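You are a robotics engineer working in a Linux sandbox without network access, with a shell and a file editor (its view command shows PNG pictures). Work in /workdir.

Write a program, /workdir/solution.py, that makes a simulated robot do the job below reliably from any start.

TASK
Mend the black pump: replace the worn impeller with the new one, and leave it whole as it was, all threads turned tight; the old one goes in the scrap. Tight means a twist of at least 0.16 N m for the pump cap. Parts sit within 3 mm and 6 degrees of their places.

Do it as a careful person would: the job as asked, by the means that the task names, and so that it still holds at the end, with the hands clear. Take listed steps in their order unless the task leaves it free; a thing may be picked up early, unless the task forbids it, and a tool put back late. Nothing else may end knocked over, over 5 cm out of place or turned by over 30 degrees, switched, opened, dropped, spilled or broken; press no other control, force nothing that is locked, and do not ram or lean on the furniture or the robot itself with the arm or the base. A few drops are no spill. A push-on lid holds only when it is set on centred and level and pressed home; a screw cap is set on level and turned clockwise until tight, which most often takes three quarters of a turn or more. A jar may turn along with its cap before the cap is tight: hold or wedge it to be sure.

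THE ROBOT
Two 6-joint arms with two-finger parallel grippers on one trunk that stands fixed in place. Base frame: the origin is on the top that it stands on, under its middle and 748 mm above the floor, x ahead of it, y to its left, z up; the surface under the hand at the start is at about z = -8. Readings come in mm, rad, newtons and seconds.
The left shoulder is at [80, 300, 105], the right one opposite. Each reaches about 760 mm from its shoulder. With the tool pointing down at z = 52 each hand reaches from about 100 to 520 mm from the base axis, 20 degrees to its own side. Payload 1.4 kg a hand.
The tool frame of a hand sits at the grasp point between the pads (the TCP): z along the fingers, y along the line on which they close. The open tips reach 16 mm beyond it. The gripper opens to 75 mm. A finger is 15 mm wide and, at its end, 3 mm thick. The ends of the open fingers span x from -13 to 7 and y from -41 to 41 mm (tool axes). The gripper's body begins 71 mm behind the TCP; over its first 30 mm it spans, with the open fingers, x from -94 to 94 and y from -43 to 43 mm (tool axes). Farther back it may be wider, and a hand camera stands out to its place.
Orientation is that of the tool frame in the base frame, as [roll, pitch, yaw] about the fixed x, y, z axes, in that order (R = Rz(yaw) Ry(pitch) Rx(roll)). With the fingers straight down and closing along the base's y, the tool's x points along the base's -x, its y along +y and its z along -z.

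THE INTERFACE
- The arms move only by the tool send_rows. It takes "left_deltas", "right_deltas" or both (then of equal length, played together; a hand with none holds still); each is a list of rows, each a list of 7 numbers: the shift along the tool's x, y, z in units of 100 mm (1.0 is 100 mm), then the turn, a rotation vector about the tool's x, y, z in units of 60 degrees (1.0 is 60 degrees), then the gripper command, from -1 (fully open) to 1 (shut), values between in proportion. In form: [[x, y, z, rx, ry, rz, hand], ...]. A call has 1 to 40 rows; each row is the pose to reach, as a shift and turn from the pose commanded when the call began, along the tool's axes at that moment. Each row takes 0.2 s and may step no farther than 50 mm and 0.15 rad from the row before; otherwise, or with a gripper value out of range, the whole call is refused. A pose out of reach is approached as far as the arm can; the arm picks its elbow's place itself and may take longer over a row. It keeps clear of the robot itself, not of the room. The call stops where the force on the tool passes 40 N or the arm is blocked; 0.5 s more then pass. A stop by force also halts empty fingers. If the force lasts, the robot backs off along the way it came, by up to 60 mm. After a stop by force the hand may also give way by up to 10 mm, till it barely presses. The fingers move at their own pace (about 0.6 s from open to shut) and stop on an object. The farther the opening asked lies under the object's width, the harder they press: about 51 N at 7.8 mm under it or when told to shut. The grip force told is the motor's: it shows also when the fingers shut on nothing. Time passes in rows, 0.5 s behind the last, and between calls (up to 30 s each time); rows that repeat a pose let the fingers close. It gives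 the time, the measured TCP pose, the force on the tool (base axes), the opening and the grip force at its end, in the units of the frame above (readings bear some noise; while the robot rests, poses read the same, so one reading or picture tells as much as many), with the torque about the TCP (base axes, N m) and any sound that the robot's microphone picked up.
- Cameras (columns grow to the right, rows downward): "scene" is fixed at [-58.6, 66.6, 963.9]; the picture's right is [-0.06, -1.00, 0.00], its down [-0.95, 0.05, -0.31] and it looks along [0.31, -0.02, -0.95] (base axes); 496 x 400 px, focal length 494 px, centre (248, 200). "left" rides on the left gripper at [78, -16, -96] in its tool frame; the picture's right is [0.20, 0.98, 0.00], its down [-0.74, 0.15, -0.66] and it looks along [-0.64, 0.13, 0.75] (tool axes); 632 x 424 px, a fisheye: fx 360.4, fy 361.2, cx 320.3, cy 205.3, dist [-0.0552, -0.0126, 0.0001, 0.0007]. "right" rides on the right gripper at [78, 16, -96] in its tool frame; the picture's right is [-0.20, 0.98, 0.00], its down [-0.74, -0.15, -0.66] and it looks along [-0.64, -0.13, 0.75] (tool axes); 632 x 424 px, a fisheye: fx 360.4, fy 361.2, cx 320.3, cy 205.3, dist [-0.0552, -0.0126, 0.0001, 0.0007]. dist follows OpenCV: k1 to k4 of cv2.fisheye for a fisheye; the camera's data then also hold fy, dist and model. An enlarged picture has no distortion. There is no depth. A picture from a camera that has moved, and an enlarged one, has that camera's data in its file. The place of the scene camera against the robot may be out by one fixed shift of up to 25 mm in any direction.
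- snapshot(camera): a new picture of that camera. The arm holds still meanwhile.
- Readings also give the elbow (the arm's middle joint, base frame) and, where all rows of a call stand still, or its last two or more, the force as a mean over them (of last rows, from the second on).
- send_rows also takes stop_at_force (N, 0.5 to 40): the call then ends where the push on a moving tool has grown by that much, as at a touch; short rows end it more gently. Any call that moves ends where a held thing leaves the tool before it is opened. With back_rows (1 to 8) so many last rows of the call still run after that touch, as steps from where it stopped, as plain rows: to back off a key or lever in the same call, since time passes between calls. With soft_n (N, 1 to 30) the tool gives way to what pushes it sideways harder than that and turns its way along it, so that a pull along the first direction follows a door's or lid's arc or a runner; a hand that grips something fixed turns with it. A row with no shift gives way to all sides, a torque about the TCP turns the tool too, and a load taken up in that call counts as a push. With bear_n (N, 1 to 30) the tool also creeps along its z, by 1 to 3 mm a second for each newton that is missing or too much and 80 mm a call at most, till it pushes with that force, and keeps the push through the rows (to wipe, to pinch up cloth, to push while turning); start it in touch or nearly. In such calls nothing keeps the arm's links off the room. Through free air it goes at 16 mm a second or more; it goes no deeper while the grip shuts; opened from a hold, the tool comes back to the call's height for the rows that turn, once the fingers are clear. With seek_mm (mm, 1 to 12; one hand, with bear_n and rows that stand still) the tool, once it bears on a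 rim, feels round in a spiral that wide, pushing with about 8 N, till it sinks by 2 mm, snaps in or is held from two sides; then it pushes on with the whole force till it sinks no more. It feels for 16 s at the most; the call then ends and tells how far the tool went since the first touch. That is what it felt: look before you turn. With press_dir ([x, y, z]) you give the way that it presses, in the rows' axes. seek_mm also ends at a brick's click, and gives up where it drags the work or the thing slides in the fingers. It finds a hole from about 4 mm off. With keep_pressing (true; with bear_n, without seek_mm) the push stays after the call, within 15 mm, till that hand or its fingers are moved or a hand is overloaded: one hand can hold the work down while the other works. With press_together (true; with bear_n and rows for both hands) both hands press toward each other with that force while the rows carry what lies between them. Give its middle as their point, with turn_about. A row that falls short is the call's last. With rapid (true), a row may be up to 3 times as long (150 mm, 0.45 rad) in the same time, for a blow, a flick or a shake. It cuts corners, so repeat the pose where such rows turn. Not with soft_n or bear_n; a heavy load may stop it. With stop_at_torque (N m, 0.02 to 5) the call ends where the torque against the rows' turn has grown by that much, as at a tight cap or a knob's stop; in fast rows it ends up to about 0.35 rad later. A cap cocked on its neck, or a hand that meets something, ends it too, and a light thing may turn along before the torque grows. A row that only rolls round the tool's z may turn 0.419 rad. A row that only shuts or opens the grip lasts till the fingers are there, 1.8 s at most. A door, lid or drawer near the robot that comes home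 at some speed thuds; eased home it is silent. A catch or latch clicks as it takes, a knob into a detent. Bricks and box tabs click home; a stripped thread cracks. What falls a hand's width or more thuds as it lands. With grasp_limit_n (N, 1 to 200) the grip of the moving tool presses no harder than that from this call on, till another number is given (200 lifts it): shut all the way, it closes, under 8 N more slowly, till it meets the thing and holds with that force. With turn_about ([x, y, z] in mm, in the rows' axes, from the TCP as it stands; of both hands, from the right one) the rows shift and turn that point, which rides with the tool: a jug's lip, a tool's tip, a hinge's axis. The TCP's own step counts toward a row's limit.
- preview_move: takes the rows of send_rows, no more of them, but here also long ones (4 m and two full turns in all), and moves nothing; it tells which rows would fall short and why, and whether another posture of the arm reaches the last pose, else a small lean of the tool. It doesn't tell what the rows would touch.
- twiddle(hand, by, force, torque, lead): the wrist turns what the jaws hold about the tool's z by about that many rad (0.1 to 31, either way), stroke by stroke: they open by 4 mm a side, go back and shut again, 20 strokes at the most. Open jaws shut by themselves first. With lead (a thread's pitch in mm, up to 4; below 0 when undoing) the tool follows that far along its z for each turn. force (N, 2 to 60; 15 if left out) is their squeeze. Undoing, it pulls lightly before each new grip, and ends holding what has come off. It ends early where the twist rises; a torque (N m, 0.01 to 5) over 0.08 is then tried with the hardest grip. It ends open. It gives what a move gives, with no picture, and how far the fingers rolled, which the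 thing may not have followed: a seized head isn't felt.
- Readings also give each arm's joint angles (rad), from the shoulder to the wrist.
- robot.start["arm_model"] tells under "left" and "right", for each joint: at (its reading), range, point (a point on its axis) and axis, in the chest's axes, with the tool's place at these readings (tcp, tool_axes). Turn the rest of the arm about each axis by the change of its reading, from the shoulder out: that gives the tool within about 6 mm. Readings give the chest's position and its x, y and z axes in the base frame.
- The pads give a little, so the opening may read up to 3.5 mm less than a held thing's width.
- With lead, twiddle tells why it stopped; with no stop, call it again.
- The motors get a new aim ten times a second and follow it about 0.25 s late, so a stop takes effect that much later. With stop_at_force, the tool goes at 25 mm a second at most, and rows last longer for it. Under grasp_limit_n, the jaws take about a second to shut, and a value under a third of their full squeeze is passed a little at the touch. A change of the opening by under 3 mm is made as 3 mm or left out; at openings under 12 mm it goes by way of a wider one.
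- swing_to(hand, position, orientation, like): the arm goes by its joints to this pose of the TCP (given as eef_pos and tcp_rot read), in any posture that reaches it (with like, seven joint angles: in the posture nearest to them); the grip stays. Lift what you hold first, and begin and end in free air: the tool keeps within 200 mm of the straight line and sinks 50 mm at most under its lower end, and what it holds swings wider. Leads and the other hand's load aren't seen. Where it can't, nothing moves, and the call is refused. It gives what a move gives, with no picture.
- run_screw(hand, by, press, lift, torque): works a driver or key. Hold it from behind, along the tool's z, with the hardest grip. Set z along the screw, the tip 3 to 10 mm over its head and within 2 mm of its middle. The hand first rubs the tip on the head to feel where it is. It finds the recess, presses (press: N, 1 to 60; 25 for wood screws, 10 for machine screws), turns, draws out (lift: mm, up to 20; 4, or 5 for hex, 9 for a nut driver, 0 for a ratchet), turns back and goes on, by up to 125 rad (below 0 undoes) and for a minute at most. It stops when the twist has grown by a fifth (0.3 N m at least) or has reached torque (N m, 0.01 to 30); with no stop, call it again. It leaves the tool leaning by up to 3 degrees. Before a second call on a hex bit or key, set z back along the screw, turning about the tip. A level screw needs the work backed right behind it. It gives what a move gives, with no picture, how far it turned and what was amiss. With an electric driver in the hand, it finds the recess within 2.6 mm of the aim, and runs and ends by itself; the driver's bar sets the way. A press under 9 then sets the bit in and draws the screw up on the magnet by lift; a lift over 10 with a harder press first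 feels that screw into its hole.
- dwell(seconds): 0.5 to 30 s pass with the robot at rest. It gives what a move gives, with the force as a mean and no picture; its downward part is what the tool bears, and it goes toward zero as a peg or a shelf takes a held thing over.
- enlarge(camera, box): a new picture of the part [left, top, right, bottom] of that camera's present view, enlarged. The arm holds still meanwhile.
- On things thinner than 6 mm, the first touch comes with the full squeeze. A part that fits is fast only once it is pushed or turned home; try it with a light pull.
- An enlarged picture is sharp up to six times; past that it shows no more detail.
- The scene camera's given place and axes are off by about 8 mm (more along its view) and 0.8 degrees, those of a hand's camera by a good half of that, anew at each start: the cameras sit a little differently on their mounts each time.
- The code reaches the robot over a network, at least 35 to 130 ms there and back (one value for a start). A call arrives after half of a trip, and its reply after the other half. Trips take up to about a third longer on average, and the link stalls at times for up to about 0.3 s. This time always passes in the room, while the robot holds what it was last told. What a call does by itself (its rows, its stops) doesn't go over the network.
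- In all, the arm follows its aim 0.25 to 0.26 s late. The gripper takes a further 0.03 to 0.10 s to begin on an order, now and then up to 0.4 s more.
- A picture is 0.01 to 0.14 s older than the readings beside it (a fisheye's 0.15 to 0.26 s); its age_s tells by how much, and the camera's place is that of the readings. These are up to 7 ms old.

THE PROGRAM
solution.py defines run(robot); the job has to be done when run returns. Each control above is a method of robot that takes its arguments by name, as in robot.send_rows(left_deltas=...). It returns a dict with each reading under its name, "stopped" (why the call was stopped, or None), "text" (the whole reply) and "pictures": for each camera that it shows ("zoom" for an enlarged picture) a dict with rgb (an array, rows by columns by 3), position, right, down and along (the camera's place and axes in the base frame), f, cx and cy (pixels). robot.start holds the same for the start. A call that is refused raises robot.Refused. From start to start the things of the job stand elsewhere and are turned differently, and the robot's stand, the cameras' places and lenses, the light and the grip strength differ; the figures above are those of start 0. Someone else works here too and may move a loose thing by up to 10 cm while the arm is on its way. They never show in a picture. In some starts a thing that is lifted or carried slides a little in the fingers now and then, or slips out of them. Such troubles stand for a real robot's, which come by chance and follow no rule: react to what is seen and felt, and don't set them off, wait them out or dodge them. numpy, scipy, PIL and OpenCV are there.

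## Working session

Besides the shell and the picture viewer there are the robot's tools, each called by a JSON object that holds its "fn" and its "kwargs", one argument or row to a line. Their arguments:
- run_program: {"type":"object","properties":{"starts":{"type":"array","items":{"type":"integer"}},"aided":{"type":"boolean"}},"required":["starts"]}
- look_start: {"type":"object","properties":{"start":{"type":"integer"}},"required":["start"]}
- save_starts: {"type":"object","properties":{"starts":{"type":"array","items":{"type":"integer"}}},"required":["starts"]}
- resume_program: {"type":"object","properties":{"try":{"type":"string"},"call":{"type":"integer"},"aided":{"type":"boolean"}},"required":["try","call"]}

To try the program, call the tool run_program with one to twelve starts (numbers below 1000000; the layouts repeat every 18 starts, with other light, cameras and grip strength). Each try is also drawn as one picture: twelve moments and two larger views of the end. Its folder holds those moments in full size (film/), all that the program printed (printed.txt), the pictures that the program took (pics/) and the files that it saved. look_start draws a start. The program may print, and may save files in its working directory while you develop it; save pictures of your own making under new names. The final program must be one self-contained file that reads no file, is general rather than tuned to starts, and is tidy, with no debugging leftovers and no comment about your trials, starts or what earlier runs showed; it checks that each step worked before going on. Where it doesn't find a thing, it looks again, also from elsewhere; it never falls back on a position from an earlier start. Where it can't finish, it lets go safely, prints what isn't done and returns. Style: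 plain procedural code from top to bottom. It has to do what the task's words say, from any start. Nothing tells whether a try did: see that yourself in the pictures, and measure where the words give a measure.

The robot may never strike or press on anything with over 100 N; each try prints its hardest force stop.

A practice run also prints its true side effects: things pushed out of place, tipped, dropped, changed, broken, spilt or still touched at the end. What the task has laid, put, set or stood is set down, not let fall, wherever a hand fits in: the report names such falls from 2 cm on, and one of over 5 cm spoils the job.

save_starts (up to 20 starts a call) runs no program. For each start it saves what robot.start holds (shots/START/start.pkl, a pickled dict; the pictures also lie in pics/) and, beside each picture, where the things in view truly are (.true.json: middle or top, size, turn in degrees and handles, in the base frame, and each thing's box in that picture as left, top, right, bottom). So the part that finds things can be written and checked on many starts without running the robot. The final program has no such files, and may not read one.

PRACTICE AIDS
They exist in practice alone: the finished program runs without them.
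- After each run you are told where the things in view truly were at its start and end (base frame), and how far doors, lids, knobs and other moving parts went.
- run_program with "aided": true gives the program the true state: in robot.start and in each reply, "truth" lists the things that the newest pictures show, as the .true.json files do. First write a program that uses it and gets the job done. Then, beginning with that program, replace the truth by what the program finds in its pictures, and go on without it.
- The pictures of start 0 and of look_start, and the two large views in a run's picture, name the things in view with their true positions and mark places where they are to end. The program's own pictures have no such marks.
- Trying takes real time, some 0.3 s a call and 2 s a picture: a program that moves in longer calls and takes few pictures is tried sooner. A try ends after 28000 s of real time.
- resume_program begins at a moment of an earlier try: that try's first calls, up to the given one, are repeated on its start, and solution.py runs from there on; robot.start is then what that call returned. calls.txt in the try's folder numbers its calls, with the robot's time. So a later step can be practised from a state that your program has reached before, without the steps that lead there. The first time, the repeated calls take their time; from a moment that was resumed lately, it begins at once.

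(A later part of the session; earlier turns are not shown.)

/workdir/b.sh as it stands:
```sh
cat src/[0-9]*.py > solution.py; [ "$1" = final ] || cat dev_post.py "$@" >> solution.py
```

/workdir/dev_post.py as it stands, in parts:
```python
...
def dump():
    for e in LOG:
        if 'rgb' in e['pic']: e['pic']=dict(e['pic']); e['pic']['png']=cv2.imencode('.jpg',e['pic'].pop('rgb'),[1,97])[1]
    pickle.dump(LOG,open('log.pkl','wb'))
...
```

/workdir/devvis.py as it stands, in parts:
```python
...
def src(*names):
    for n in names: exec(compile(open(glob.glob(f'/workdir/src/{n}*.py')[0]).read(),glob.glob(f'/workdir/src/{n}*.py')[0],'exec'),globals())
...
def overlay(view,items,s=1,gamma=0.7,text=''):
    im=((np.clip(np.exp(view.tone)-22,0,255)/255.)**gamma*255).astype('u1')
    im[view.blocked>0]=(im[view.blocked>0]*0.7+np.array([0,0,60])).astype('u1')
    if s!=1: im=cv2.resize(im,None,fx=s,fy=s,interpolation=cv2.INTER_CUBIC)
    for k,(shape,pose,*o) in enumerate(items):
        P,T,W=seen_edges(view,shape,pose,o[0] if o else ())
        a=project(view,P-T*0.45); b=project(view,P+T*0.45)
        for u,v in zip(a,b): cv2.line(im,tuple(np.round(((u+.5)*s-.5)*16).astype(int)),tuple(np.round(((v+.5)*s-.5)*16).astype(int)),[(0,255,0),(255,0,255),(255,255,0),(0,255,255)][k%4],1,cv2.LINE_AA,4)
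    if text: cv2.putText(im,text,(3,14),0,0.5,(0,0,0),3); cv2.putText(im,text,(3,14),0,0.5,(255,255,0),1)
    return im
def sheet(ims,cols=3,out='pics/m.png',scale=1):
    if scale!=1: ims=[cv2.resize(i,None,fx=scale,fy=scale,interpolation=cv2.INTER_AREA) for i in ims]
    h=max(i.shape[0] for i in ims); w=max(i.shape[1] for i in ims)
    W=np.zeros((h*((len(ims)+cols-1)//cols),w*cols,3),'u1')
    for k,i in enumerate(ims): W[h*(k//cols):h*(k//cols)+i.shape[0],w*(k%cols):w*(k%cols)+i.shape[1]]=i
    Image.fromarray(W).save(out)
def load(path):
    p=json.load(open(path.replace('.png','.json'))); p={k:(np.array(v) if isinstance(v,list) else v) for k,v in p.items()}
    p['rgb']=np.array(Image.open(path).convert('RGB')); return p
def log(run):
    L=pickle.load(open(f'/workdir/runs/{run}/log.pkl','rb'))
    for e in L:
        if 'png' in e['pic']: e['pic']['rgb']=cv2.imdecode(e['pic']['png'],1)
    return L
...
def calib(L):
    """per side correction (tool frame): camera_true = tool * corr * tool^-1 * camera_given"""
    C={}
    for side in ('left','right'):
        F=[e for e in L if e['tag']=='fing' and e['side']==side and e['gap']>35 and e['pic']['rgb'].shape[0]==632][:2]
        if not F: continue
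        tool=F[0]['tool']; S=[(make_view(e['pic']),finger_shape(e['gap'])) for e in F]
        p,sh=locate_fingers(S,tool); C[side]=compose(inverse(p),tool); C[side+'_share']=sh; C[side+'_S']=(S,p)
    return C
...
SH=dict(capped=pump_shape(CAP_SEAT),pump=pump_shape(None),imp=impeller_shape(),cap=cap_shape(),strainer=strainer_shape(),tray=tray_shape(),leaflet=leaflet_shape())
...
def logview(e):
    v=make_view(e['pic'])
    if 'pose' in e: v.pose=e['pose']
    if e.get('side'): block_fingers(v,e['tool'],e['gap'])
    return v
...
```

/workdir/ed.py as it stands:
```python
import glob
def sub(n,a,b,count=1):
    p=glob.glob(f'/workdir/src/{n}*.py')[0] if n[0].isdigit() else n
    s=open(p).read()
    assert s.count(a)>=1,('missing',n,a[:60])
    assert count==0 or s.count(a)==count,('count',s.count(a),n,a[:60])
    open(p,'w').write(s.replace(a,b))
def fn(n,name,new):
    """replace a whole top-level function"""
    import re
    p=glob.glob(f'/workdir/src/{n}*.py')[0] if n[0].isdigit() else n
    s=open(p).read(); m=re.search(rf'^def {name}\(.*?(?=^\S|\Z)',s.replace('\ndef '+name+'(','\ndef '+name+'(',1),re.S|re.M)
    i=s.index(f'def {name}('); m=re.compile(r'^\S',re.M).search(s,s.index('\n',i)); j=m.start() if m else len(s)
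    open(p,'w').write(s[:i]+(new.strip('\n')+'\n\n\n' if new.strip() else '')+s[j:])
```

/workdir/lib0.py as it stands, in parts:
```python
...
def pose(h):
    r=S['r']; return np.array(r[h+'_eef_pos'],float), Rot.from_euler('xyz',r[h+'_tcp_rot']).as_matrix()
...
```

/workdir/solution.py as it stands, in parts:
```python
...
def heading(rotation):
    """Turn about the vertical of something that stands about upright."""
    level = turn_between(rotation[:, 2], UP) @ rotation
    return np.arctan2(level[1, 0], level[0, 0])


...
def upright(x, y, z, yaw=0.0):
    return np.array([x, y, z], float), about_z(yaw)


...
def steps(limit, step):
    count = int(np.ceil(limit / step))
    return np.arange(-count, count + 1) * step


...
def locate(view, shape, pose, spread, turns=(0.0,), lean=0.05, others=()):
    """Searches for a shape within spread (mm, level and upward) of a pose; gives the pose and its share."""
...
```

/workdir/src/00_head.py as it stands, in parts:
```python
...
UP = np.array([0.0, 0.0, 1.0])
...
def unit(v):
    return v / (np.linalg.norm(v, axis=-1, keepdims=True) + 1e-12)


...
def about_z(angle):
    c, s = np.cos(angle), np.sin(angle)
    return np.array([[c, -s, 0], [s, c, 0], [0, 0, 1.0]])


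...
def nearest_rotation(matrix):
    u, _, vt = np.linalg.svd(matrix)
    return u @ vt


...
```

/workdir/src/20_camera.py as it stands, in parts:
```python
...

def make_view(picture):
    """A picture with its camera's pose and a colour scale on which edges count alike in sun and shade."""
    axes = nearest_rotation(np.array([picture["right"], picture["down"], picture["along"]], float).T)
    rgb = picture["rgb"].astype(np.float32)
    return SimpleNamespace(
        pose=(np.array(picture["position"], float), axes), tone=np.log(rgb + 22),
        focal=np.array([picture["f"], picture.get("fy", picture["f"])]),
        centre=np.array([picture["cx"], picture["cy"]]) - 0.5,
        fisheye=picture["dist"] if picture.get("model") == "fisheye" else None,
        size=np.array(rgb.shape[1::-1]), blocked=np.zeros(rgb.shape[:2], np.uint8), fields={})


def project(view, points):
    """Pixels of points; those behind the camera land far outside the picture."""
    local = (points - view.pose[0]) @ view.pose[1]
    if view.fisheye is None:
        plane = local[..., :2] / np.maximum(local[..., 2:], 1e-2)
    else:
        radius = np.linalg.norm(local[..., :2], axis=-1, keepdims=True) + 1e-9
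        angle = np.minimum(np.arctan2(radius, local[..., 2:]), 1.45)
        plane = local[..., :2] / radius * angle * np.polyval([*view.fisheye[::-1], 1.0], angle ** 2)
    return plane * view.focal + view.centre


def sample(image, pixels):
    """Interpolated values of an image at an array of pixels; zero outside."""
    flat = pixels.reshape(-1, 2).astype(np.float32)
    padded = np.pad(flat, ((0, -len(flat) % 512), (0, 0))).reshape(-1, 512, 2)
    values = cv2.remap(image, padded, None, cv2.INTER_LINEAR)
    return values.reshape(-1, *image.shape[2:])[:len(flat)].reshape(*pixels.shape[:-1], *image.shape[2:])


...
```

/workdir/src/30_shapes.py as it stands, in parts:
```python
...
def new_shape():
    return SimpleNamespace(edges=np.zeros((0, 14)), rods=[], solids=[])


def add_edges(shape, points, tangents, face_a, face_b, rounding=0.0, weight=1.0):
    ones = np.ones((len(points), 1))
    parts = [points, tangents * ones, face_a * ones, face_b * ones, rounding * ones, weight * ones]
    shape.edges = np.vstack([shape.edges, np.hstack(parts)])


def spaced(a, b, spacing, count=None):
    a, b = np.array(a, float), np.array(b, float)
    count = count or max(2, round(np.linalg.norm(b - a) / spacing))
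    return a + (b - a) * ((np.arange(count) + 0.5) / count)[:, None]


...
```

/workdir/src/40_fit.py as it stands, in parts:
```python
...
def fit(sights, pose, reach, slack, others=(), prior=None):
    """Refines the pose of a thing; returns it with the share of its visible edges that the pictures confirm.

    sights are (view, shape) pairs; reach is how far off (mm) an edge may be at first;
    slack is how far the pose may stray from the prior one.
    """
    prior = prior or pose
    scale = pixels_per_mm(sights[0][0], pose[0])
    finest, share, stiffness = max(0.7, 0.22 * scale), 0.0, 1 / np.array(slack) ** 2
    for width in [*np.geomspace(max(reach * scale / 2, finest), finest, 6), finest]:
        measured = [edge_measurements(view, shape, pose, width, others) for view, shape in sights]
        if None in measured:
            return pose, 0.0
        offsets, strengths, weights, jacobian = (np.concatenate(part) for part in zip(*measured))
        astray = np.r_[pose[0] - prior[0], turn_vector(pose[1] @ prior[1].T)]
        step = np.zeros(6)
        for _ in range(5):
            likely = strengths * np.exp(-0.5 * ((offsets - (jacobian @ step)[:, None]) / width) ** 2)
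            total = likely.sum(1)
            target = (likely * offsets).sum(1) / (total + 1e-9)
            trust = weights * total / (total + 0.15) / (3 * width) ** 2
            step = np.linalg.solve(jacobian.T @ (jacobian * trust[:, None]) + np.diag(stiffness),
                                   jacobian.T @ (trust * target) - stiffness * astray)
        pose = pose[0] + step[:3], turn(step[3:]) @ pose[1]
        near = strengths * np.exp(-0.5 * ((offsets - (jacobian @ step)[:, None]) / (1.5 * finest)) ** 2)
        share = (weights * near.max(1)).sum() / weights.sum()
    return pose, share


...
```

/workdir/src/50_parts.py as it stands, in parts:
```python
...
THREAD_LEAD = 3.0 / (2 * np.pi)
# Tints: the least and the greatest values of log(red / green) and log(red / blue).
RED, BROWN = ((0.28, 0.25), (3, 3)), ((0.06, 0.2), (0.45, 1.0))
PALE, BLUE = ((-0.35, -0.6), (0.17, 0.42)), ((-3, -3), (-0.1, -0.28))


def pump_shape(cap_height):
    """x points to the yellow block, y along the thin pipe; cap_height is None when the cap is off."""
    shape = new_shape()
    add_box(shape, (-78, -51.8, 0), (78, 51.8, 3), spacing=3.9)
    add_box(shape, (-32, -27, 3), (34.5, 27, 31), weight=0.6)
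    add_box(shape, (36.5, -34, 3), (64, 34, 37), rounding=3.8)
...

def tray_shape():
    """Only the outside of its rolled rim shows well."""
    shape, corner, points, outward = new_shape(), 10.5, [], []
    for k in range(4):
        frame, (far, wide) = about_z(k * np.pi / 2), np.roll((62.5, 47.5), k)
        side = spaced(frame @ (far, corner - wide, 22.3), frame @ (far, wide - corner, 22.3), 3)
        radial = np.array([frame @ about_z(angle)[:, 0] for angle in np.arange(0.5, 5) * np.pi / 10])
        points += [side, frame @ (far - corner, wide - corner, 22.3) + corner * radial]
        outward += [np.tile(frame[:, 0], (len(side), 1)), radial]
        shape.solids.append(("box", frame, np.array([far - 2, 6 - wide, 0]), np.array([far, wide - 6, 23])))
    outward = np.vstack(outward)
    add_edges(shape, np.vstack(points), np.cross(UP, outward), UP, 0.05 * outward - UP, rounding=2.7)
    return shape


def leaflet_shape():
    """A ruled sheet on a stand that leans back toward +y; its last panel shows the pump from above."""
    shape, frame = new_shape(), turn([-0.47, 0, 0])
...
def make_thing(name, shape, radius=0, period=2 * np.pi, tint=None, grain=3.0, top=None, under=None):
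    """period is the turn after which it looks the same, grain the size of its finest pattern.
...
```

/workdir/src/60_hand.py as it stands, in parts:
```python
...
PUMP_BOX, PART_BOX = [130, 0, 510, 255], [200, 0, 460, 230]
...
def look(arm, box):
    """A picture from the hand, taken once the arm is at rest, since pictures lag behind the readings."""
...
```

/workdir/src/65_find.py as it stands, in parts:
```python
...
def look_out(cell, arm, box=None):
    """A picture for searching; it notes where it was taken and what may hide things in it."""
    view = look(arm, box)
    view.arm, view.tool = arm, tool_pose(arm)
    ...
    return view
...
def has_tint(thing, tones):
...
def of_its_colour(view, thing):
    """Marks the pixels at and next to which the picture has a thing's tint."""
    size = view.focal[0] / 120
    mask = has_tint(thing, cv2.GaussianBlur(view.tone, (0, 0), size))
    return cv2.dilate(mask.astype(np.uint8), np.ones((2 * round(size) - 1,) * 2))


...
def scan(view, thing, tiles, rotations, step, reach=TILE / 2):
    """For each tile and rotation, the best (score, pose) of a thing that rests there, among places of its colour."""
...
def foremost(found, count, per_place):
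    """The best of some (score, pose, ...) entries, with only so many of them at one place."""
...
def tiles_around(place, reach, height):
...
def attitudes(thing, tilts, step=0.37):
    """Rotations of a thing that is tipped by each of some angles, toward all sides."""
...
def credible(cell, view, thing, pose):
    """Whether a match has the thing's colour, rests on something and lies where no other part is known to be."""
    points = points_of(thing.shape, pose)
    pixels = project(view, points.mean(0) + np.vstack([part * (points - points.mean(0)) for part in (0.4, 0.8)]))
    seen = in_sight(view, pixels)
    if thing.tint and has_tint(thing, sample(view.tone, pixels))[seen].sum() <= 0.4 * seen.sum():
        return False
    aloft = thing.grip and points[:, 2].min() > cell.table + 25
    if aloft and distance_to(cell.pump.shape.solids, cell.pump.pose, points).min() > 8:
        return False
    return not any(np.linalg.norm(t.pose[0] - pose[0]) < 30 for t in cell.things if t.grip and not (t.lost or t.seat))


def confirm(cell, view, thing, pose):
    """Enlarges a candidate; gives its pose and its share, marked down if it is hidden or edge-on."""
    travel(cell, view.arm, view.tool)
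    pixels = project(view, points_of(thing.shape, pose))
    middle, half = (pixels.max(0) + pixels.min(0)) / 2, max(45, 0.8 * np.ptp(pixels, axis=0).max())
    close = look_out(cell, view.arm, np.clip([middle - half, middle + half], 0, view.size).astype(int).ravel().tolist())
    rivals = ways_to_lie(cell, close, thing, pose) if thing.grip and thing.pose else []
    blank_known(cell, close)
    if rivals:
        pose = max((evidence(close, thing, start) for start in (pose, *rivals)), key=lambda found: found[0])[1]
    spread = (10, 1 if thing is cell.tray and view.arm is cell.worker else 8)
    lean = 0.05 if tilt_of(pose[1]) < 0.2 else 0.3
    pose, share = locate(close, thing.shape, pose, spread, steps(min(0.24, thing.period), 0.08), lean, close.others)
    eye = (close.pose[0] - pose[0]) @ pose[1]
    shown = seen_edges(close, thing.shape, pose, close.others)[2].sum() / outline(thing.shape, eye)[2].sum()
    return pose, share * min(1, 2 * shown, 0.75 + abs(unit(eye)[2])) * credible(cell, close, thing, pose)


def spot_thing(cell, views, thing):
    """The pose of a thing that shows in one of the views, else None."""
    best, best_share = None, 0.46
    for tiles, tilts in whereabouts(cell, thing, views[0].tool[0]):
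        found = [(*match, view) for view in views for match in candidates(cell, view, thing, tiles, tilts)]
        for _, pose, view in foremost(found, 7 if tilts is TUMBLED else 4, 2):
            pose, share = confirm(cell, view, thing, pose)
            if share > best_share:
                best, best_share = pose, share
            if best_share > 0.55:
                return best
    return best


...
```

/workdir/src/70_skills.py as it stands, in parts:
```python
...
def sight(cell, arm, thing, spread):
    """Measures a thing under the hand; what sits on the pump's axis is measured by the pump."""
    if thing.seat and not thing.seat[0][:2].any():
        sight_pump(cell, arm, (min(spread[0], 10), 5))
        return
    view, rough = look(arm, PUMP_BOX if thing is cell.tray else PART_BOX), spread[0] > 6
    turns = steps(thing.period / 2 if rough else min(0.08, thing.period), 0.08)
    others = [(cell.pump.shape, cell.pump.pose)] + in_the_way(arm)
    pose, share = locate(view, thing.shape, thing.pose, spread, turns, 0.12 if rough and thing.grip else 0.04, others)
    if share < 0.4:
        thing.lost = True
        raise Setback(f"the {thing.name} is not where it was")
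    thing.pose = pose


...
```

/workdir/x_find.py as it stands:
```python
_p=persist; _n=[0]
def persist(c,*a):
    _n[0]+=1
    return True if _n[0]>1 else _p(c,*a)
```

View /workdir/pics/m.png

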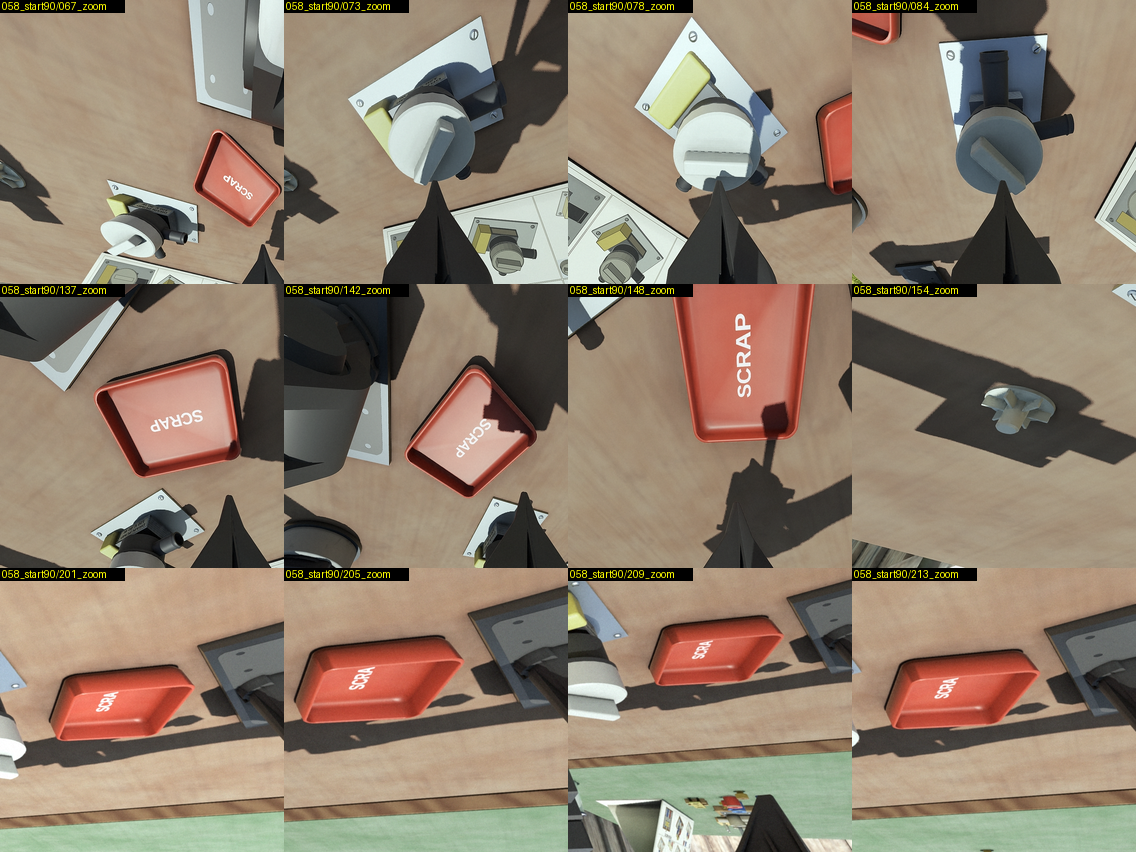

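```bash
cd /workdir && sh b.sh final && cmp solution.py bak/final_058.py; sed -n 85,92p devvis.py; cat > /tmp/t.py <<'EOF'
exec(open('/workdir/devvis.py').read())
import os
T=SH['scrap tray']
ims=[]
for run in sorted(glob.glob('/workdir/runs/056_*'))+['/workdir/runs/060_start90']:
    L=log(os.path.basename(run))
    for i,e in enumerate(L):
        it=[x for x in e['items'] if x[0]=='scrap tray']
        if not it: continue
        v=logview(e); p=it[0][1]; start=upright(*p[0],heading(p[1]))
        out=[]
        for sz in (1,4,8):
            q,s=locate(v,T,start,(10,sz),steps(.24,.08),0.05)
            out.append(f'{s:.2f} {np.round(q[0]-p[0]).astype(int)}')
        print(run[-2:],i,f'd{np.linalg.norm(p[0]-v.pose[0]):.0f} {it[0][2]:.2f} |',' | '.join(out))
        if it[0][2]<.53: ims.append(overlay(v,[(T,p)],text=f'{run[-2:]} {i} {it[0][2]:.2f}'))
sheet(ims[:9],3,scale=.7)
EOF
python3 /tmp/t.py
```

```text
    T={}
    for f in glob.glob(f'/workdir/shots/{st}/pics/*.true.json'):
        for t in json.load(open(f))['things']: T[t['name']]=t
    return list(T.values())
src('50')
SH=dict(capped=pump_shape(CAP_SEAT),pump=pump_shape(None),imp=impeller_shape(),cap=cap_shape(),strainer=strainer_shape(),tray=tray_shape(),leaflet=leaflet_shape())
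SH.update({'new impeller':SH['imp'],'worn impeller':SH['imp'],'scrap tray':SH['tray']})
def logview(e):
72 22 d276 0.69 | 0.75 [1 5 2] | 0.76 [ 2 -2 -6] | 0.77 [ 2 -2 -6]
72 36 d221 0.70 | 0.73 [-2  1  0] | 0.72 [ 0  1 -2] | 0.70 [ 0  1 -2]
72 38 d179 0.70 | 0.68 [0 0 0] | 0.66 [ 0  0 -1] | 0.66 [ 0  0 -1]
73 22 d297 0.68 | 0.67 [0 0 0] | 0.75 [ 10  -2 -10] | 0.75 [ 10  -2 -10]
73 46 d229 0.52 | 0.49 [0 0 0] | 0.61 [ 3 -2 -7] | 0.61 [ 3 -2 -8]
73 48 d193 0.56 | 0.62 [-4 -1  0] | 0.59 [ 3 -1 -4] | 0.59 [ 3 -1 -4]
74 22 d333 0.58 | 0.59 [-1 -1  1] | 0.73 [-1 -7  6] | 0.73 [-1 -8  7]
74 35 d221 0.67 | 0.62 [1 1 0] | 0.62 [1 1 0] | 0.62 [0 1 0]
74 37 d187 0.67 | 0.65 [0 0 0] | 0.65 [0 0 0] | 0.65 [0 0 0]
75 22 d366 0.66 | 0.64 [0 0 0] | 0.67 [ 0  5 -4] | 0.67 [ 0  5 -4]
75 36 d228 0.69 | 0.69 [ 1  2 -1] | 0.71 [ 1  2 -2] | 0.71 [ 1  2 -2]
75 38 d196 0.65 | 0.68 [ 1  1 -1] | 0.68 [ 1  1 -1] | 0.69 [ 1  1 -1]
76 33 d445 0.50 | 0.49 [0 0 0] | 0.50 [0 0 0] | 0.50 [0 0 0]
76 34 d465 0.51 | 0.51 [0 0 0] | 0.51 [0 0 0] | 0.62 [ 5 -3 13]
76 35 d482 0.43 | 0.53 [-6 14  0] | 0.50 [-8 16  3] | 0.50 [-8 15  3]
76 36 d472 0.30 | 0.59 [-16   1  -1] | 0.61 [-14   7  -4] | 0.61 [-10  11  -7]
76 49 d241 0.70 | 0.68 [3 2 0] | 0.70 [-2 -1  3] | 0.75 [-3 -3  5]
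76 51 d200 0.68 | 0.69 [0 0 1] | 0.72 [-2 -1  4] | 0.72 [-2 -1  4]
77 24 d362 0.54 | 0.55 [0 0 0] | 0.57 [ 0 -4  5] | 0.58 [ 3 -7 11]
77 25 d390 0.52 | 0.53 [-4  2  0] | 0.58 [-3 11 -9] | 0.59 [ -3  12 -10]
77 26 d380 0.27 | 0.28 [ 8 -7  0] | 0.28 [ 8 -6 -1] | 0.27 [ 2 -1  2]
77 27 d360 0.30 | 0.30 [0 0 0] | 0.36 [-16   6   1] | 0.34 [-11   1   8]
77 41 d226 0.62 | 0.69 [ 0  2 -2] | 0.71 [ 0  2 -2] | 0.71 [ 0  2 -2]
77 43 d191 0.72 | 0.68 [0 0 0] | 0.68 [0 0 0] | 0.68 [0 0 0]
78 33 d322 0.68 | 0.66 [0 0 0] | 0.71 [ 2  5 -5] | 0.72 [ 2  5 -5]
78 46 d224 0.63 | 0.57 [0 0 0] | 0.67 [ 0  1 -3] | 0.67 [ 0  1 -3]
78 48 d189 0.67 | 0.66 [ 1  3 -2] | 0.67 [ 1  3 -2] | 0.67 [ 1  3 -2]
79 22 d373 0.63 | 0.62 [ 2  3 -1] | 0.77 [ 5 10 -9] | 0.77 [  6  11 -10]
79 36 d223 0.73 | 0.70 [0 0 0] | 0.70 [0 0 0] | 0.70 [0 0 0]
79 38 d191 0.76 | 0.74 [0 0 0] | 0.74 [0 0 0] | 0.74 [0 0 0]
80 25 d391 0.48 | 0.62 [ 5  2 -1] | 0.61 [ 6  3 -1] | 0.61 [ 6  3 -1]
80 26 d384 0.51 | 0.51 [-1  0  0] | 0.53 [-6  2  6] | 0.60 [-16   0   9]
80 27 d380 0.30 | 0.29 [-1  0  0] | 0.29 [-1  0  0] | 0.29 [-1  0  0]
80 28 d401 0.20 | 0.21 [-1  0  0] | 0.21 [ 2  3 -4] | 0.21 [ 4  3 -5]
80 55 d220 0.59 | 0.55 [0 0 0] | 0.61 [ 0  1 -5] | 0.61 [ 0  1 -5]
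80 57 d189 0.57 | 0.55 [0 0 0] | 0.55 [ 0  1 -4] | 0.55 [0 0 0]
81 24 d401 0.47 | 0.54 [2 5 0] | 0.64 [14 11 -9] | 0.72 [-16 -11  12]
81 25 d397 0.52 | 0.58 [ 3 -1  0] | 0.66 [14  4 -8] | 0.74 [ 19   5 -10]
81 26 d276 0.34 | 0.36 [0 0 0] | 0.36 [ 0  1 -1] | 0.37 [-2  4 -5]
81 27 d743 0.20 | 0.21 [-2  1  0] | 0.19 [2 0 0] | 0.21 [2 0 0]
81 40 d218 0.65 | 0.59 [-3  2  0] | 0.64 [-1  3 -2] | 0.64 [-1  3 -2]
81 42 d187 0.59 | 0.56 [ 1  1 -1] | 0.66 [ 2  2 -2] | 0.66 [ 2  2 -2]
82 22 d355 0.79 | 0.79 [0 1 0] | 0.80 [ 1  0 -1] | 0.80 [ 2  0 -2]
82 35 d218 0.70 | 0.68 [0 0 0] | 0.69 [-5 -1 -4] | 0.69 [-5 -1 -4]
82 37 d176 0.60 | 0.61 [2 0 0] | 0.60 [ 2  2 -3] | 0.62 [ 8  1 -8]
83 22 d300 0.85 | 0.84 [0 0 0] | 0.85 [0 0 0] | 0.85 [0 0 0]
83 35 d231 0.72 | 0.69 [0 0 0] | 0.68 [0 0 0] | 0.72 [ 2  0 -3]
83 37 d195 0.68 | 0.68 [0 0 0] | 0.68 [ 1  0 -1] | 0.68 [ 1  0 -1]
90 22 d282 0.80 | 0.79 [0 0 0] | 0.81 [ 0 -1 -2] | 0.85 [ 1 -3 -5]
```

View /workdir/pics/m.png

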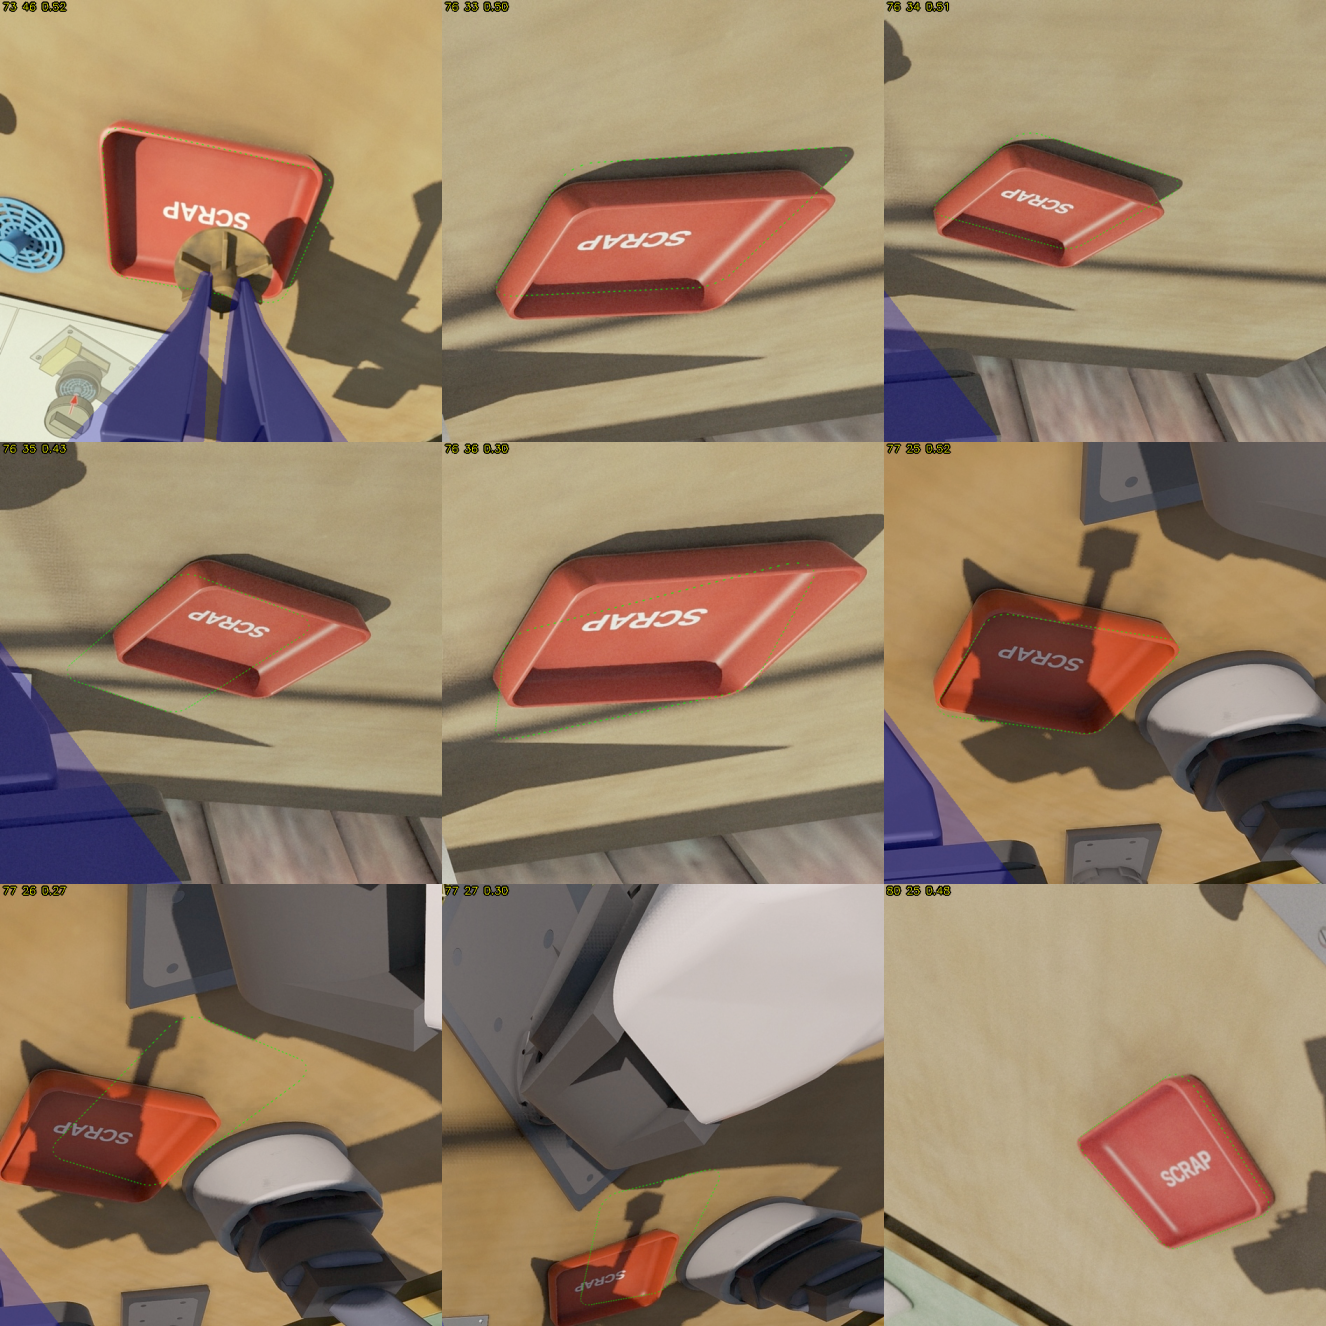

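```bash
cd /workdir && cat > /tmp/t.py <<'EOF'
exec(open('/workdir/devvis.py').read())
import os
def tray2(inset,rnd=2.0,rods=True):
    shape, corner, points, outward = new_shape(), 10.5, [], []
    for k in range(4):
        frame, (far, wide) = about_z(k * np.pi / 2), np.roll((62.5, 47.5), k)
        side = spaced(frame @ (far, corner - wide, 0), frame @ (far, wide - corner, 0), 3)
        radial = np.array([frame @ about_z(angle)[:, 0] for angle in np.arange(0.5, 5) * np.pi / 10])
        points += [side, frame @ (far - corner, wide - corner, 0) + corner * radial]
        outward += [np.tile(frame[:, 0], (len(side), 1)), radial]
        shape.solids.append(("box", frame, np.array([far - 2, 6 - wide, 20]), np.array([far+2, wide - 6, 24])))
    shape.solids.append(("box", np.eye(3), np.array([-60,-45,18.]), np.array([60,45,20.])))
    points,outward = np.vstack(points),np.vstack(outward)
    add_edges(shape, points+22.3*UP, np.cross(UP, outward), UP, unit(outward - (inset+2.7)/22*UP), rounding=2.7)
    add_edges(shape, points+rnd*UP-(inset+rnd)*outward, np.cross(UP, outward), -UP, unit(outward - (inset+2.7)/22*UP), rounding=rnd)
    return shape
def red(v):
    rgb=np.exp(v.tone)-22
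    w=SimpleNamespace(**vars(v)); w.fields={}
    s=cv2.GaussianBlur(rgb,(0,0),0.8)
    w.tone=np.dstack([np.clip(np.log((s[...,0]+4)/(s[...,1]+4)),0.2,0.8)]*3)
    return w
D=[]
if not os.path.exists('/tmp/tray.pkl'):
  for run in sorted(glob.glob('/workdir/runs/056_*')+glob.glob('/workdir/runs/045_*'))+['/workdir/runs/060_start90']:
    L=log(os.path.basename(run))
    for i,e in enumerate(L):
        it=[x for x in e['items'] if x[0]=='scrap tray']
        if it and it[0][2]>.4: D.append((run[-2:],i,e,it[0]))
  pickle.dump(D,open('/tmp/tray.pkl','wb'))
D=pickle.load(open('/tmp/tray.pkl','rb'))
V=[red(logview(d[2])) for d in D]
if __name__=='__main__':
  print(len(D))
  for inset in (-1,1,3,5):
    T=tray2(inset); S=[];Z=[]
    for (r,i,e,it),v in list(zip(D,V))[::2]:
        p=it[1]; q,s=locate(v,T,upright(*p[0],heading(p[1])),(20,8),steps(.16,.08),0.05); S.append(s); Z.append(q[0][2]-p[0][2])
    print(inset,np.percentile(S,[0,10,50,90]),np.percentile(Z,[0,10,50,90,100]))
EOF
time python3 /tmp/t.py
```

```text
83
-1 [0.48 0.55 0.69 0.8 ] [-13.71  -7.04  -0.63   1.83   4.21]
1 [0.48 0.58 0.68 0.79] [-9.27 -2.39 -0.17  2.86  4.4 ]
3 [0.46 0.58 0.68 0.78] [-7.08 -1.97  0.69  3.28  5.93]
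5 [0.46 0.58 0.67 0.78] [-7.08 -3.2   0.77  5.32 11.36]
real	0m54.697s
user	0m52.915s
sys	0m2.769s
```

```bash
cd /workdir && cat > /tmp/u.py <<'EOF'
__name__='x'
exec(open('/tmp/t.py').read())
T=tray2(2); R=[]
for (r,i,e,it),v in zip(D,V):
    p=it[1]; q,s=locate(v,T,upright(*p[0],heading(p[1])),(20,8),steps(.16,.08),0.05); R.append((s,r,i,e,v,q))
R.sort(key=lambda x:x[0]); ims=[]
for s,r,i,e,v,q in R[:4]+[x for x in R if (x[1],x[2]) in (('76',33),('77',25))]:
    ims.append(overlay(logview(e),[(T,q)],text=f'{r} {i} {s:.2f}'))
    w=SimpleNamespace(**vars(v)); w.tone=np.log(22+(v.tone-.2)*400); ims.append(overlay(w,[(T,q)],gamma=1))
sheet(ims,4,scale=.55)
EOF
python3 /tmp/u.py
```

```text
(no output)
```

View /workdir/pics/m.png

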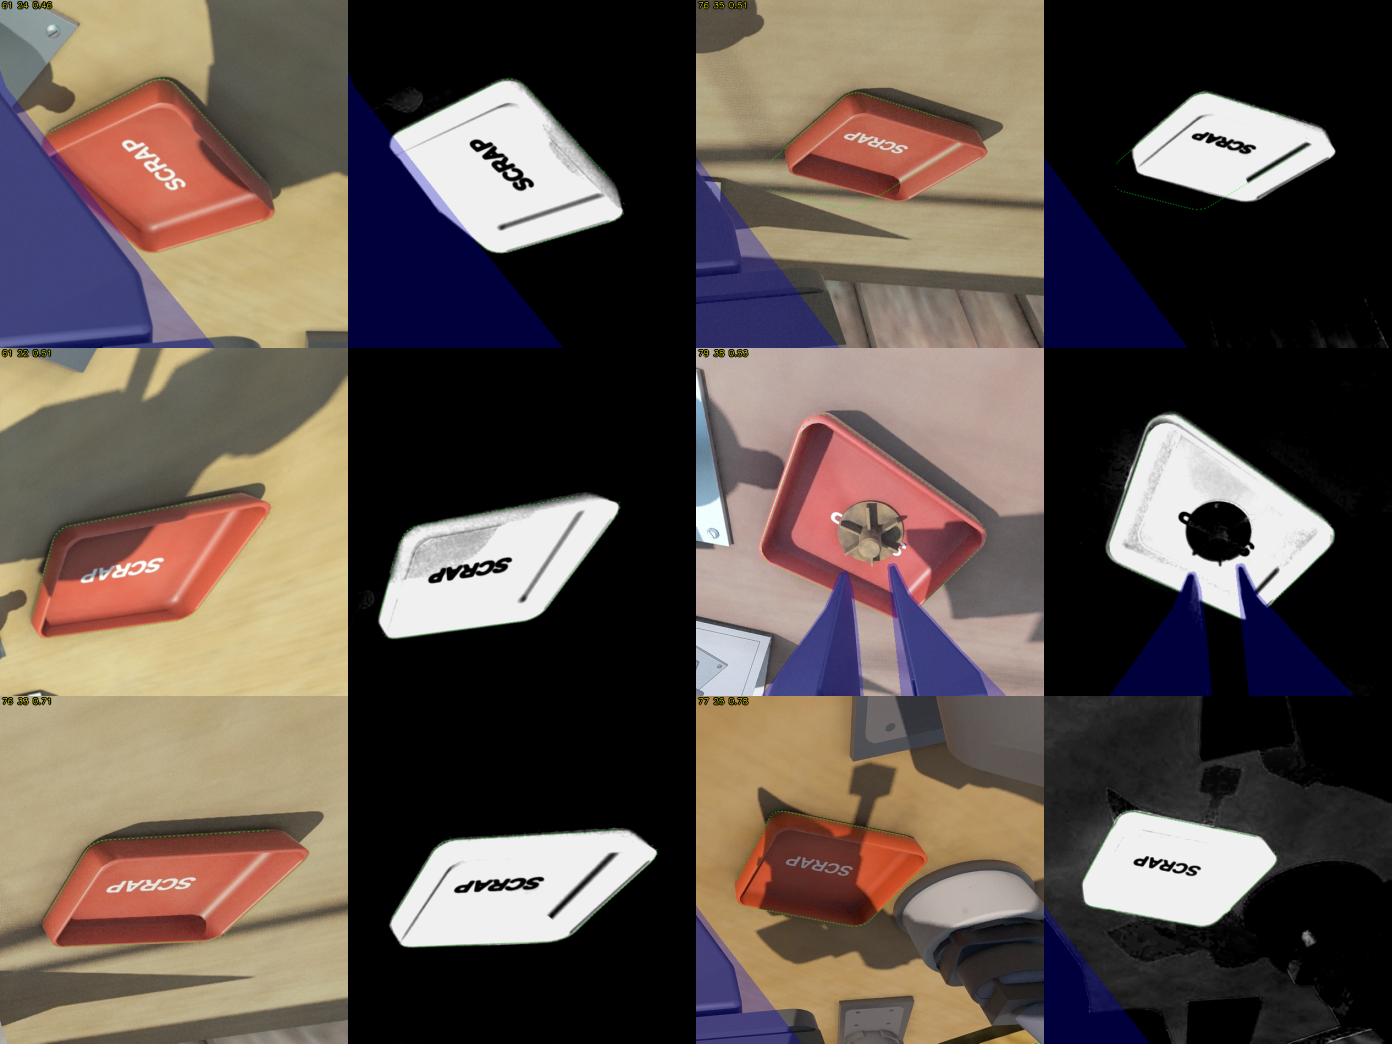

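```bash
cd /workdir && cat > /tmp/e.py <<'EOF'
exec(open('/workdir/ed.py').read())
fn('20','make_view','''
def make_view(picture):
    """A picture with its camera's pose.

    Its tone is a colour scale on which edges count alike in sun and shade; sharpness is how exact (mm) they are.
    """
    axes = nearest_rotation(np.array([picture["right"], picture["down"], picture["along"]], float).T)
    rgb = picture["rgb"].astype(np.float32)
    return SimpleNamespace(
        pose=(np.array(picture["position"], float), axes), rgb=rgb, tone=tone_of(rgb), sharpness=0.22,
        focal=np.array([picture["f"], picture.get("fy", picture["f"])]),
        centre=np.array([picture["cx"], picture["cy"]]) - 0.5,
        fisheye=picture["dist"] if picture.get("model") == "fisheye" else None,
        size=np.array(rgb.shape[1::-1]), blocked=np.zeros(rgb.shape[:2], np.uint8), fields={})


def suited_to(thing, view):
    """A red thing is best seen by redness alone, in which shadows have no edges."""
    if thing.tint is not RED:
        return view
    red, green, _ = cv2.split(cv2.GaussianBlur(view.rgb, (0, 0), 0.8) + 4)
    redness = 0.4 * np.clip(np.log(red / green), 0.2, 0.8)
    return SimpleNamespace(**{**vars(view), "tone": np.dstack([redness] * 3), "sharpness": 0.7, "fields": {}})
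''')
sub('20','''def make_view(picture):''','''# Tints: the least and the greatest values of log(red / green) and log(red / blue).
RED, BROWN = ((0.28, 0.25), (3, 3)), ((0.06, 0.2), (0.45, 1.0))
PALE, BLUE = ((-0.35, -0.6), (0.17, 0.42)), ((-3, -3), (-0.1, -0.28))


def tone_of(rgb):
    return np.log(rgb + 22)


def make_view(picture):''')
sub('50','''# Tints: the least and the greatest values of log(red / green) and log(red / blue).
RED, BROWN = ((0.28, 0.25), (3, 3)), ((0.06, 0.2), (0.45, 1.0))
PALE, BLUE = ((-0.35, -0.6), (0.17, 0.42)), ((-3, -3), (-0.1, -0.28))
''','')
sub('40','max(0.7, 0.22 * scale)','max(0.7, sights[0][0].sharpness * scale)')
fn('50','tray_shape','''
def tray_shape():
    """Its outline alone: the rolled rim and the foot of its wall."""
    shape, corner, points, outward = new_shape(), 10.5, [], []
    for k in range(4):
        frame, (far, wide) = about_z(k * np.pi / 2), np.roll((62.5, 47.5), k)
        side = spaced(frame @ (far, corner - wide, 0), frame @ (far, wide - corner, 0), 3)
        radial = np.array([frame @ about_z(angle)[:, 0] for angle in np.arange(0.5, 5) * np.pi / 10])
        points += [side, frame @ (far - corner, wide - corner, 0) + corner * radial]
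        outward += [np.tile(frame[:, 0], (len(side), 1)), radial]
        shape.solids.append(("box", frame, np.array([far - 2, 6 - wide, 12]), np.array([far, wide - 6, 23])))
    points, outward = np.vstack(points), np.vstack(outward)
    tangents, wall = np.cross(UP, outward), unit(outward - 0.2 * UP)
    add_edges(shape, points + 22.3 * UP, tangents, UP, wall, rounding=2.7)
    add_edges(shape, points + 2 * UP - 4 * outward, tangents, -UP, wall, rounding=2.0)
    return shape
''')
sub('60','''    view, rough = look(arm, PUMP_BOX if thing is cell.tray else PART_BOX), spread[0] > 6
''','''    view, rough = suited_to(thing, look(arm, PUMP_BOX if thing is cell.tray else PART_BOX)), spread[0] > 6
''')
sub('65','cv2.GaussianBlur(view.tone, (0, 0), size)','cv2.GaussianBlur(tone_of(view.rgb), (0, 0), size)')
sub('65','has_tint(thing, sample(view.tone, pixels))','has_tint(thing, tone_of(sample(view.rgb, pixels)))')
sub('65','''    close = look_out(cell, view.arm, np.clip([middle - half, middle + half], 0, view.size).astype(int).ravel().tolist())
''','''    box = np.clip([middle - half, middle + half], 0, view.size).astype(int).ravel().tolist()
    close = suited_to(thing, look_out(cell, view.arm, box))
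''')
sub('65','''    best, best_share = None, 0.46
''','''    best, best_share, views = None, 0.46, [suited_to(thing, view) for view in views]
''')
EOF
python3 /tmp/e.py; sed -i 's/im=((np.clip(np.exp(view.tone)-22,0,255)\/255.)/im=((view.rgb\/255.)/' devvis.py; cat > /tmp/u.py <<'EOF'
exec(open('/workdir/devvis.py').read())
src('55','60','65')
import os
tray=make_thing("scrap tray", tray_shape(), 75, np.pi, RED); T=tray.shape
for run in sorted(glob.glob('/workdir/runs/056_*')+glob.glob('/workdir/runs/045_*'))+['/workdir/runs/060_start90']:
    L=log(os.path.basename(run)); I=[i for i,e in enumerate(L) if any(x[0]=='scrap tray' for x in e['items'])]
    if len(I)<3: continue
    P=[e for e in L[I[0]-7:I[0]] if e['pic'].get('model')=='fisheye']; V=[suited_to(tray,logview(e)) for e in P]
    for v in V: v.others=[]
    ref=[x for x in L[I[-1]]['items'] if x[0]=='scrap tray'][0][1]; table=[x for x in L[I[0]]['items'] if x[0]=='scrap tray'][0][1][0][2]
    ref,sr=locate(suited_to(tray,logview(L[I[-1]])),T,upright(*ref[0],heading(ref[1])),(15,5),steps(.08,.08),.04)
    F=foremost([(*m,v) for v in V for m in foremost(scan(v,tray,tiles_around(P[0]['tool'][0],600,table),attitudes(tray,[0]),9.1),5,1)],4,2)
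    c=suited_to(tray,logview(L[I[0]])); o=[]
    for sz in (1,4,8):
        q,s=locate(c,T,F[0][1],(10,sz),steps(.24,.08),.05); o.append(f'{s:.2f} {np.linalg.norm((q[0]-ref[0])[:2]):.0f} z{q[0][2]-ref[0][2]:.0f}')
    w=[locate(c,T,f[1],(10,4),steps(.24,.08),.05) for f in F[1:]]
    print(run[-2:],f'{sr:.2f}',[(int(f[0]),int(np.linalg.norm(f[1][0]-ref[0]))) for f in F[:3]],' | '.join(o),'wrong',[round(float(s),2) for q,s in w if np.linalg.norm(q[0]-ref[0])>30])
EOF
time python3 /tmp/u.py
```

```text
Traceback (most recent call last):
  File "/tmp/e.py", line 58, in <module>
    sub('60','''    view, rough = look(arm, PUMP_BOX if thing is cell.tray else PART_BOX), spread[0] > 6
    ~~~^^^^^^^^^^^^^^^^^^^^^^^^^^^^^^^^^^^^^^^^^^^^^^^^^^^^^^^^^^^^^^^^^^^^^^^^^^^^^^^^^^^^^^^^^^^^^^^^^
  File "<string>", line 5, in sub
AssertionError: ('missing', '60', '    view, rough = look(arm, PUMP_BOX if thing is cell.tray e')
Traceback (most recent call last):
  File "/tmp/u.py", line 15, in <module>
    q,s=locate(c,T,F[0][1],(10,sz),steps(.24,.08),.05); o.append(f'{s:.2f} {np.linalg.norm((q[0]-ref[0])[:2]):.0f} z{q[0][2]-ref[0][2]:.0f}')
                   ~^^^
IndexError: list index out of range

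real	0m1.004s
user	0m1.041s
sys	0m0.127s
```

```bash
cd /workdir && python3 - <<'EOF'
s=open('/tmp/e.py').read()
s="exec(open('/workdir/ed.py').read())\n"+s[s.index("sub('60','''    view, rough"):].replace("sub('60'","sub('70'")
exec(s)
EOF
time python3 /tmp/u.py
```

```text
54 0.71 [(177, 3), (161, 3), (65, 33)] 0.65 3 z1 | 0.64 2 z0 | 0.64 2 z-0 wrong []
55 0.54 [(146, 4), (143, 7), (45, 41)] 0.53 5 z1 | 0.53 5 z-0 | 0.53 5 z-0 wrong [0.21, 0.21]
58 0.65 [(138, 12), (133, 12), (35, 61)] 0.61 6 z-7 | 0.61 6 z-7 | 0.61 6 z-7 wrong [0.18, 0.28]
59 0.59 [(155, 7), (149, 4), (62, 36)] 0.42 3 z0 | 0.44 7 z3 | 0.44 7 z3 wrong []
61 0.65 [(157, 8), (156, 8), (41, 55)] 0.40 7 z-2 | 0.44 8 z-0 | 0.44 8 z-0 wrong [0.16]
62 0.69 [(160, 12), (157, 12), (31, 23)] 0.61 11 z2 | 0.63 13 z3 | 0.64 13 z4 wrong [0.13]
63 0.67 [(146, 11), (144, 11), (54, 40)] 0.64 7 z-0 | 0.65 6 z-2 | 0.65 5 z-2 wrong [0.26, 0.26]
65 0.58 [(183, 2), (179, 2), (69, 44)] 0.53 4 z2 | 0.60 4 z-3 | 0.60 4 z-4 wrong [0.32, 0.22]
66 0.62 [(169, 3), (159, 3), (45, 34)] 0.61 3 z1 | 0.62 4 z2 | 0.61 4 z2 wrong [0.23]
67 0.65 [(174, 11), (150, 11), (40, 26)] 0.55 7 z3 | 0.60 5 z-0 | 0.60 5 z-0 wrong []
68 0.63 [(144, 5), (131, 5), (57, 34)] 0.51 3 z-3 | 0.62 5 z3 | 0.63 5 z3 wrong []
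71 0.62 [(143, 5), (136, 5), (58, 42)] 0.65 8 z-1 | 0.65 9 z-1 | 0.65 9 z-1 wrong [0.33, 0.33]
72 0.71 [(134, 7), (99, 6), (78, 25)] 0.69 2 z2 | 0.69 1 z1 | 0.69 2 z1 wrong [0.43, 0.43]
73 0.54 [(159, 10), (154, 5), (43, 53)] 0.55 6 z1 | 0.57 5 z-1 | 0.57 5 z-2 wrong [0.18, 0.22]
74 0.59 [(136, 12), (131, 15), (61, 35)] 0.50 10 z2 | 0.52 10 z2 | 0.52 11 z2 wrong []
75 0.63 [(153, 9), (150, 9), (48, 40)] 0.65 3 z-1 | 0.65 3 z-1 | 0.65 3 z-1 wrong [0.37, 0.37]
76 0.62 [(126, 11), (120, 11), (34, 37)] 0.63 6 z-7 | 0.64 4 z-8 | 0.64 4 z-8 wrong [0.37]
77 0.61 [(167, 5), (152, 5), (61, 36)] 0.55 3 z-2 | 0.57 5 z1 | 0.58 5 z1 wrong []
78 0.61 [(107, 2), (100, 2), (81, 43)] 0.43 5 z-0 | 0.44 5 z0 | 0.44 5 z0 wrong []
79 0.59 [(174, 6), (166, 6), (44, 43)] 0.47 5 z-2 | 0.49 6 z-1 | 0.54 9 z2 wrong [0.19, 0.19]
80 0.65 [(153, 5), (151, 9), (34, 34)] 0.59 4 z-3 | 0.60 4 z-3 | 0.60 4 z-3 wrong [0.1]
81 0.64 [(124, 10), (121, 10), (49, 340)] 0.61 8 z-1 | 0.61 10 z1 | 0.61 10 z1 wrong [0.22, 0.15]
82 0.72 [(158, 10), (156, 10), (29, 52)] 0.60 12 z-0 | 0.64 7 z-4 | 0.65 7 z-4 wrong [0.22, 0.1]
83 0.56 [(151, 9), (146, 3), (79, 42)] 0.56 5 z2 | 0.56 5 z2 | 0.56 5 z2 wrong [0.32, 0.32]
real	1m47.441s
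user	1m57.282s
sys	0m1.692s
```

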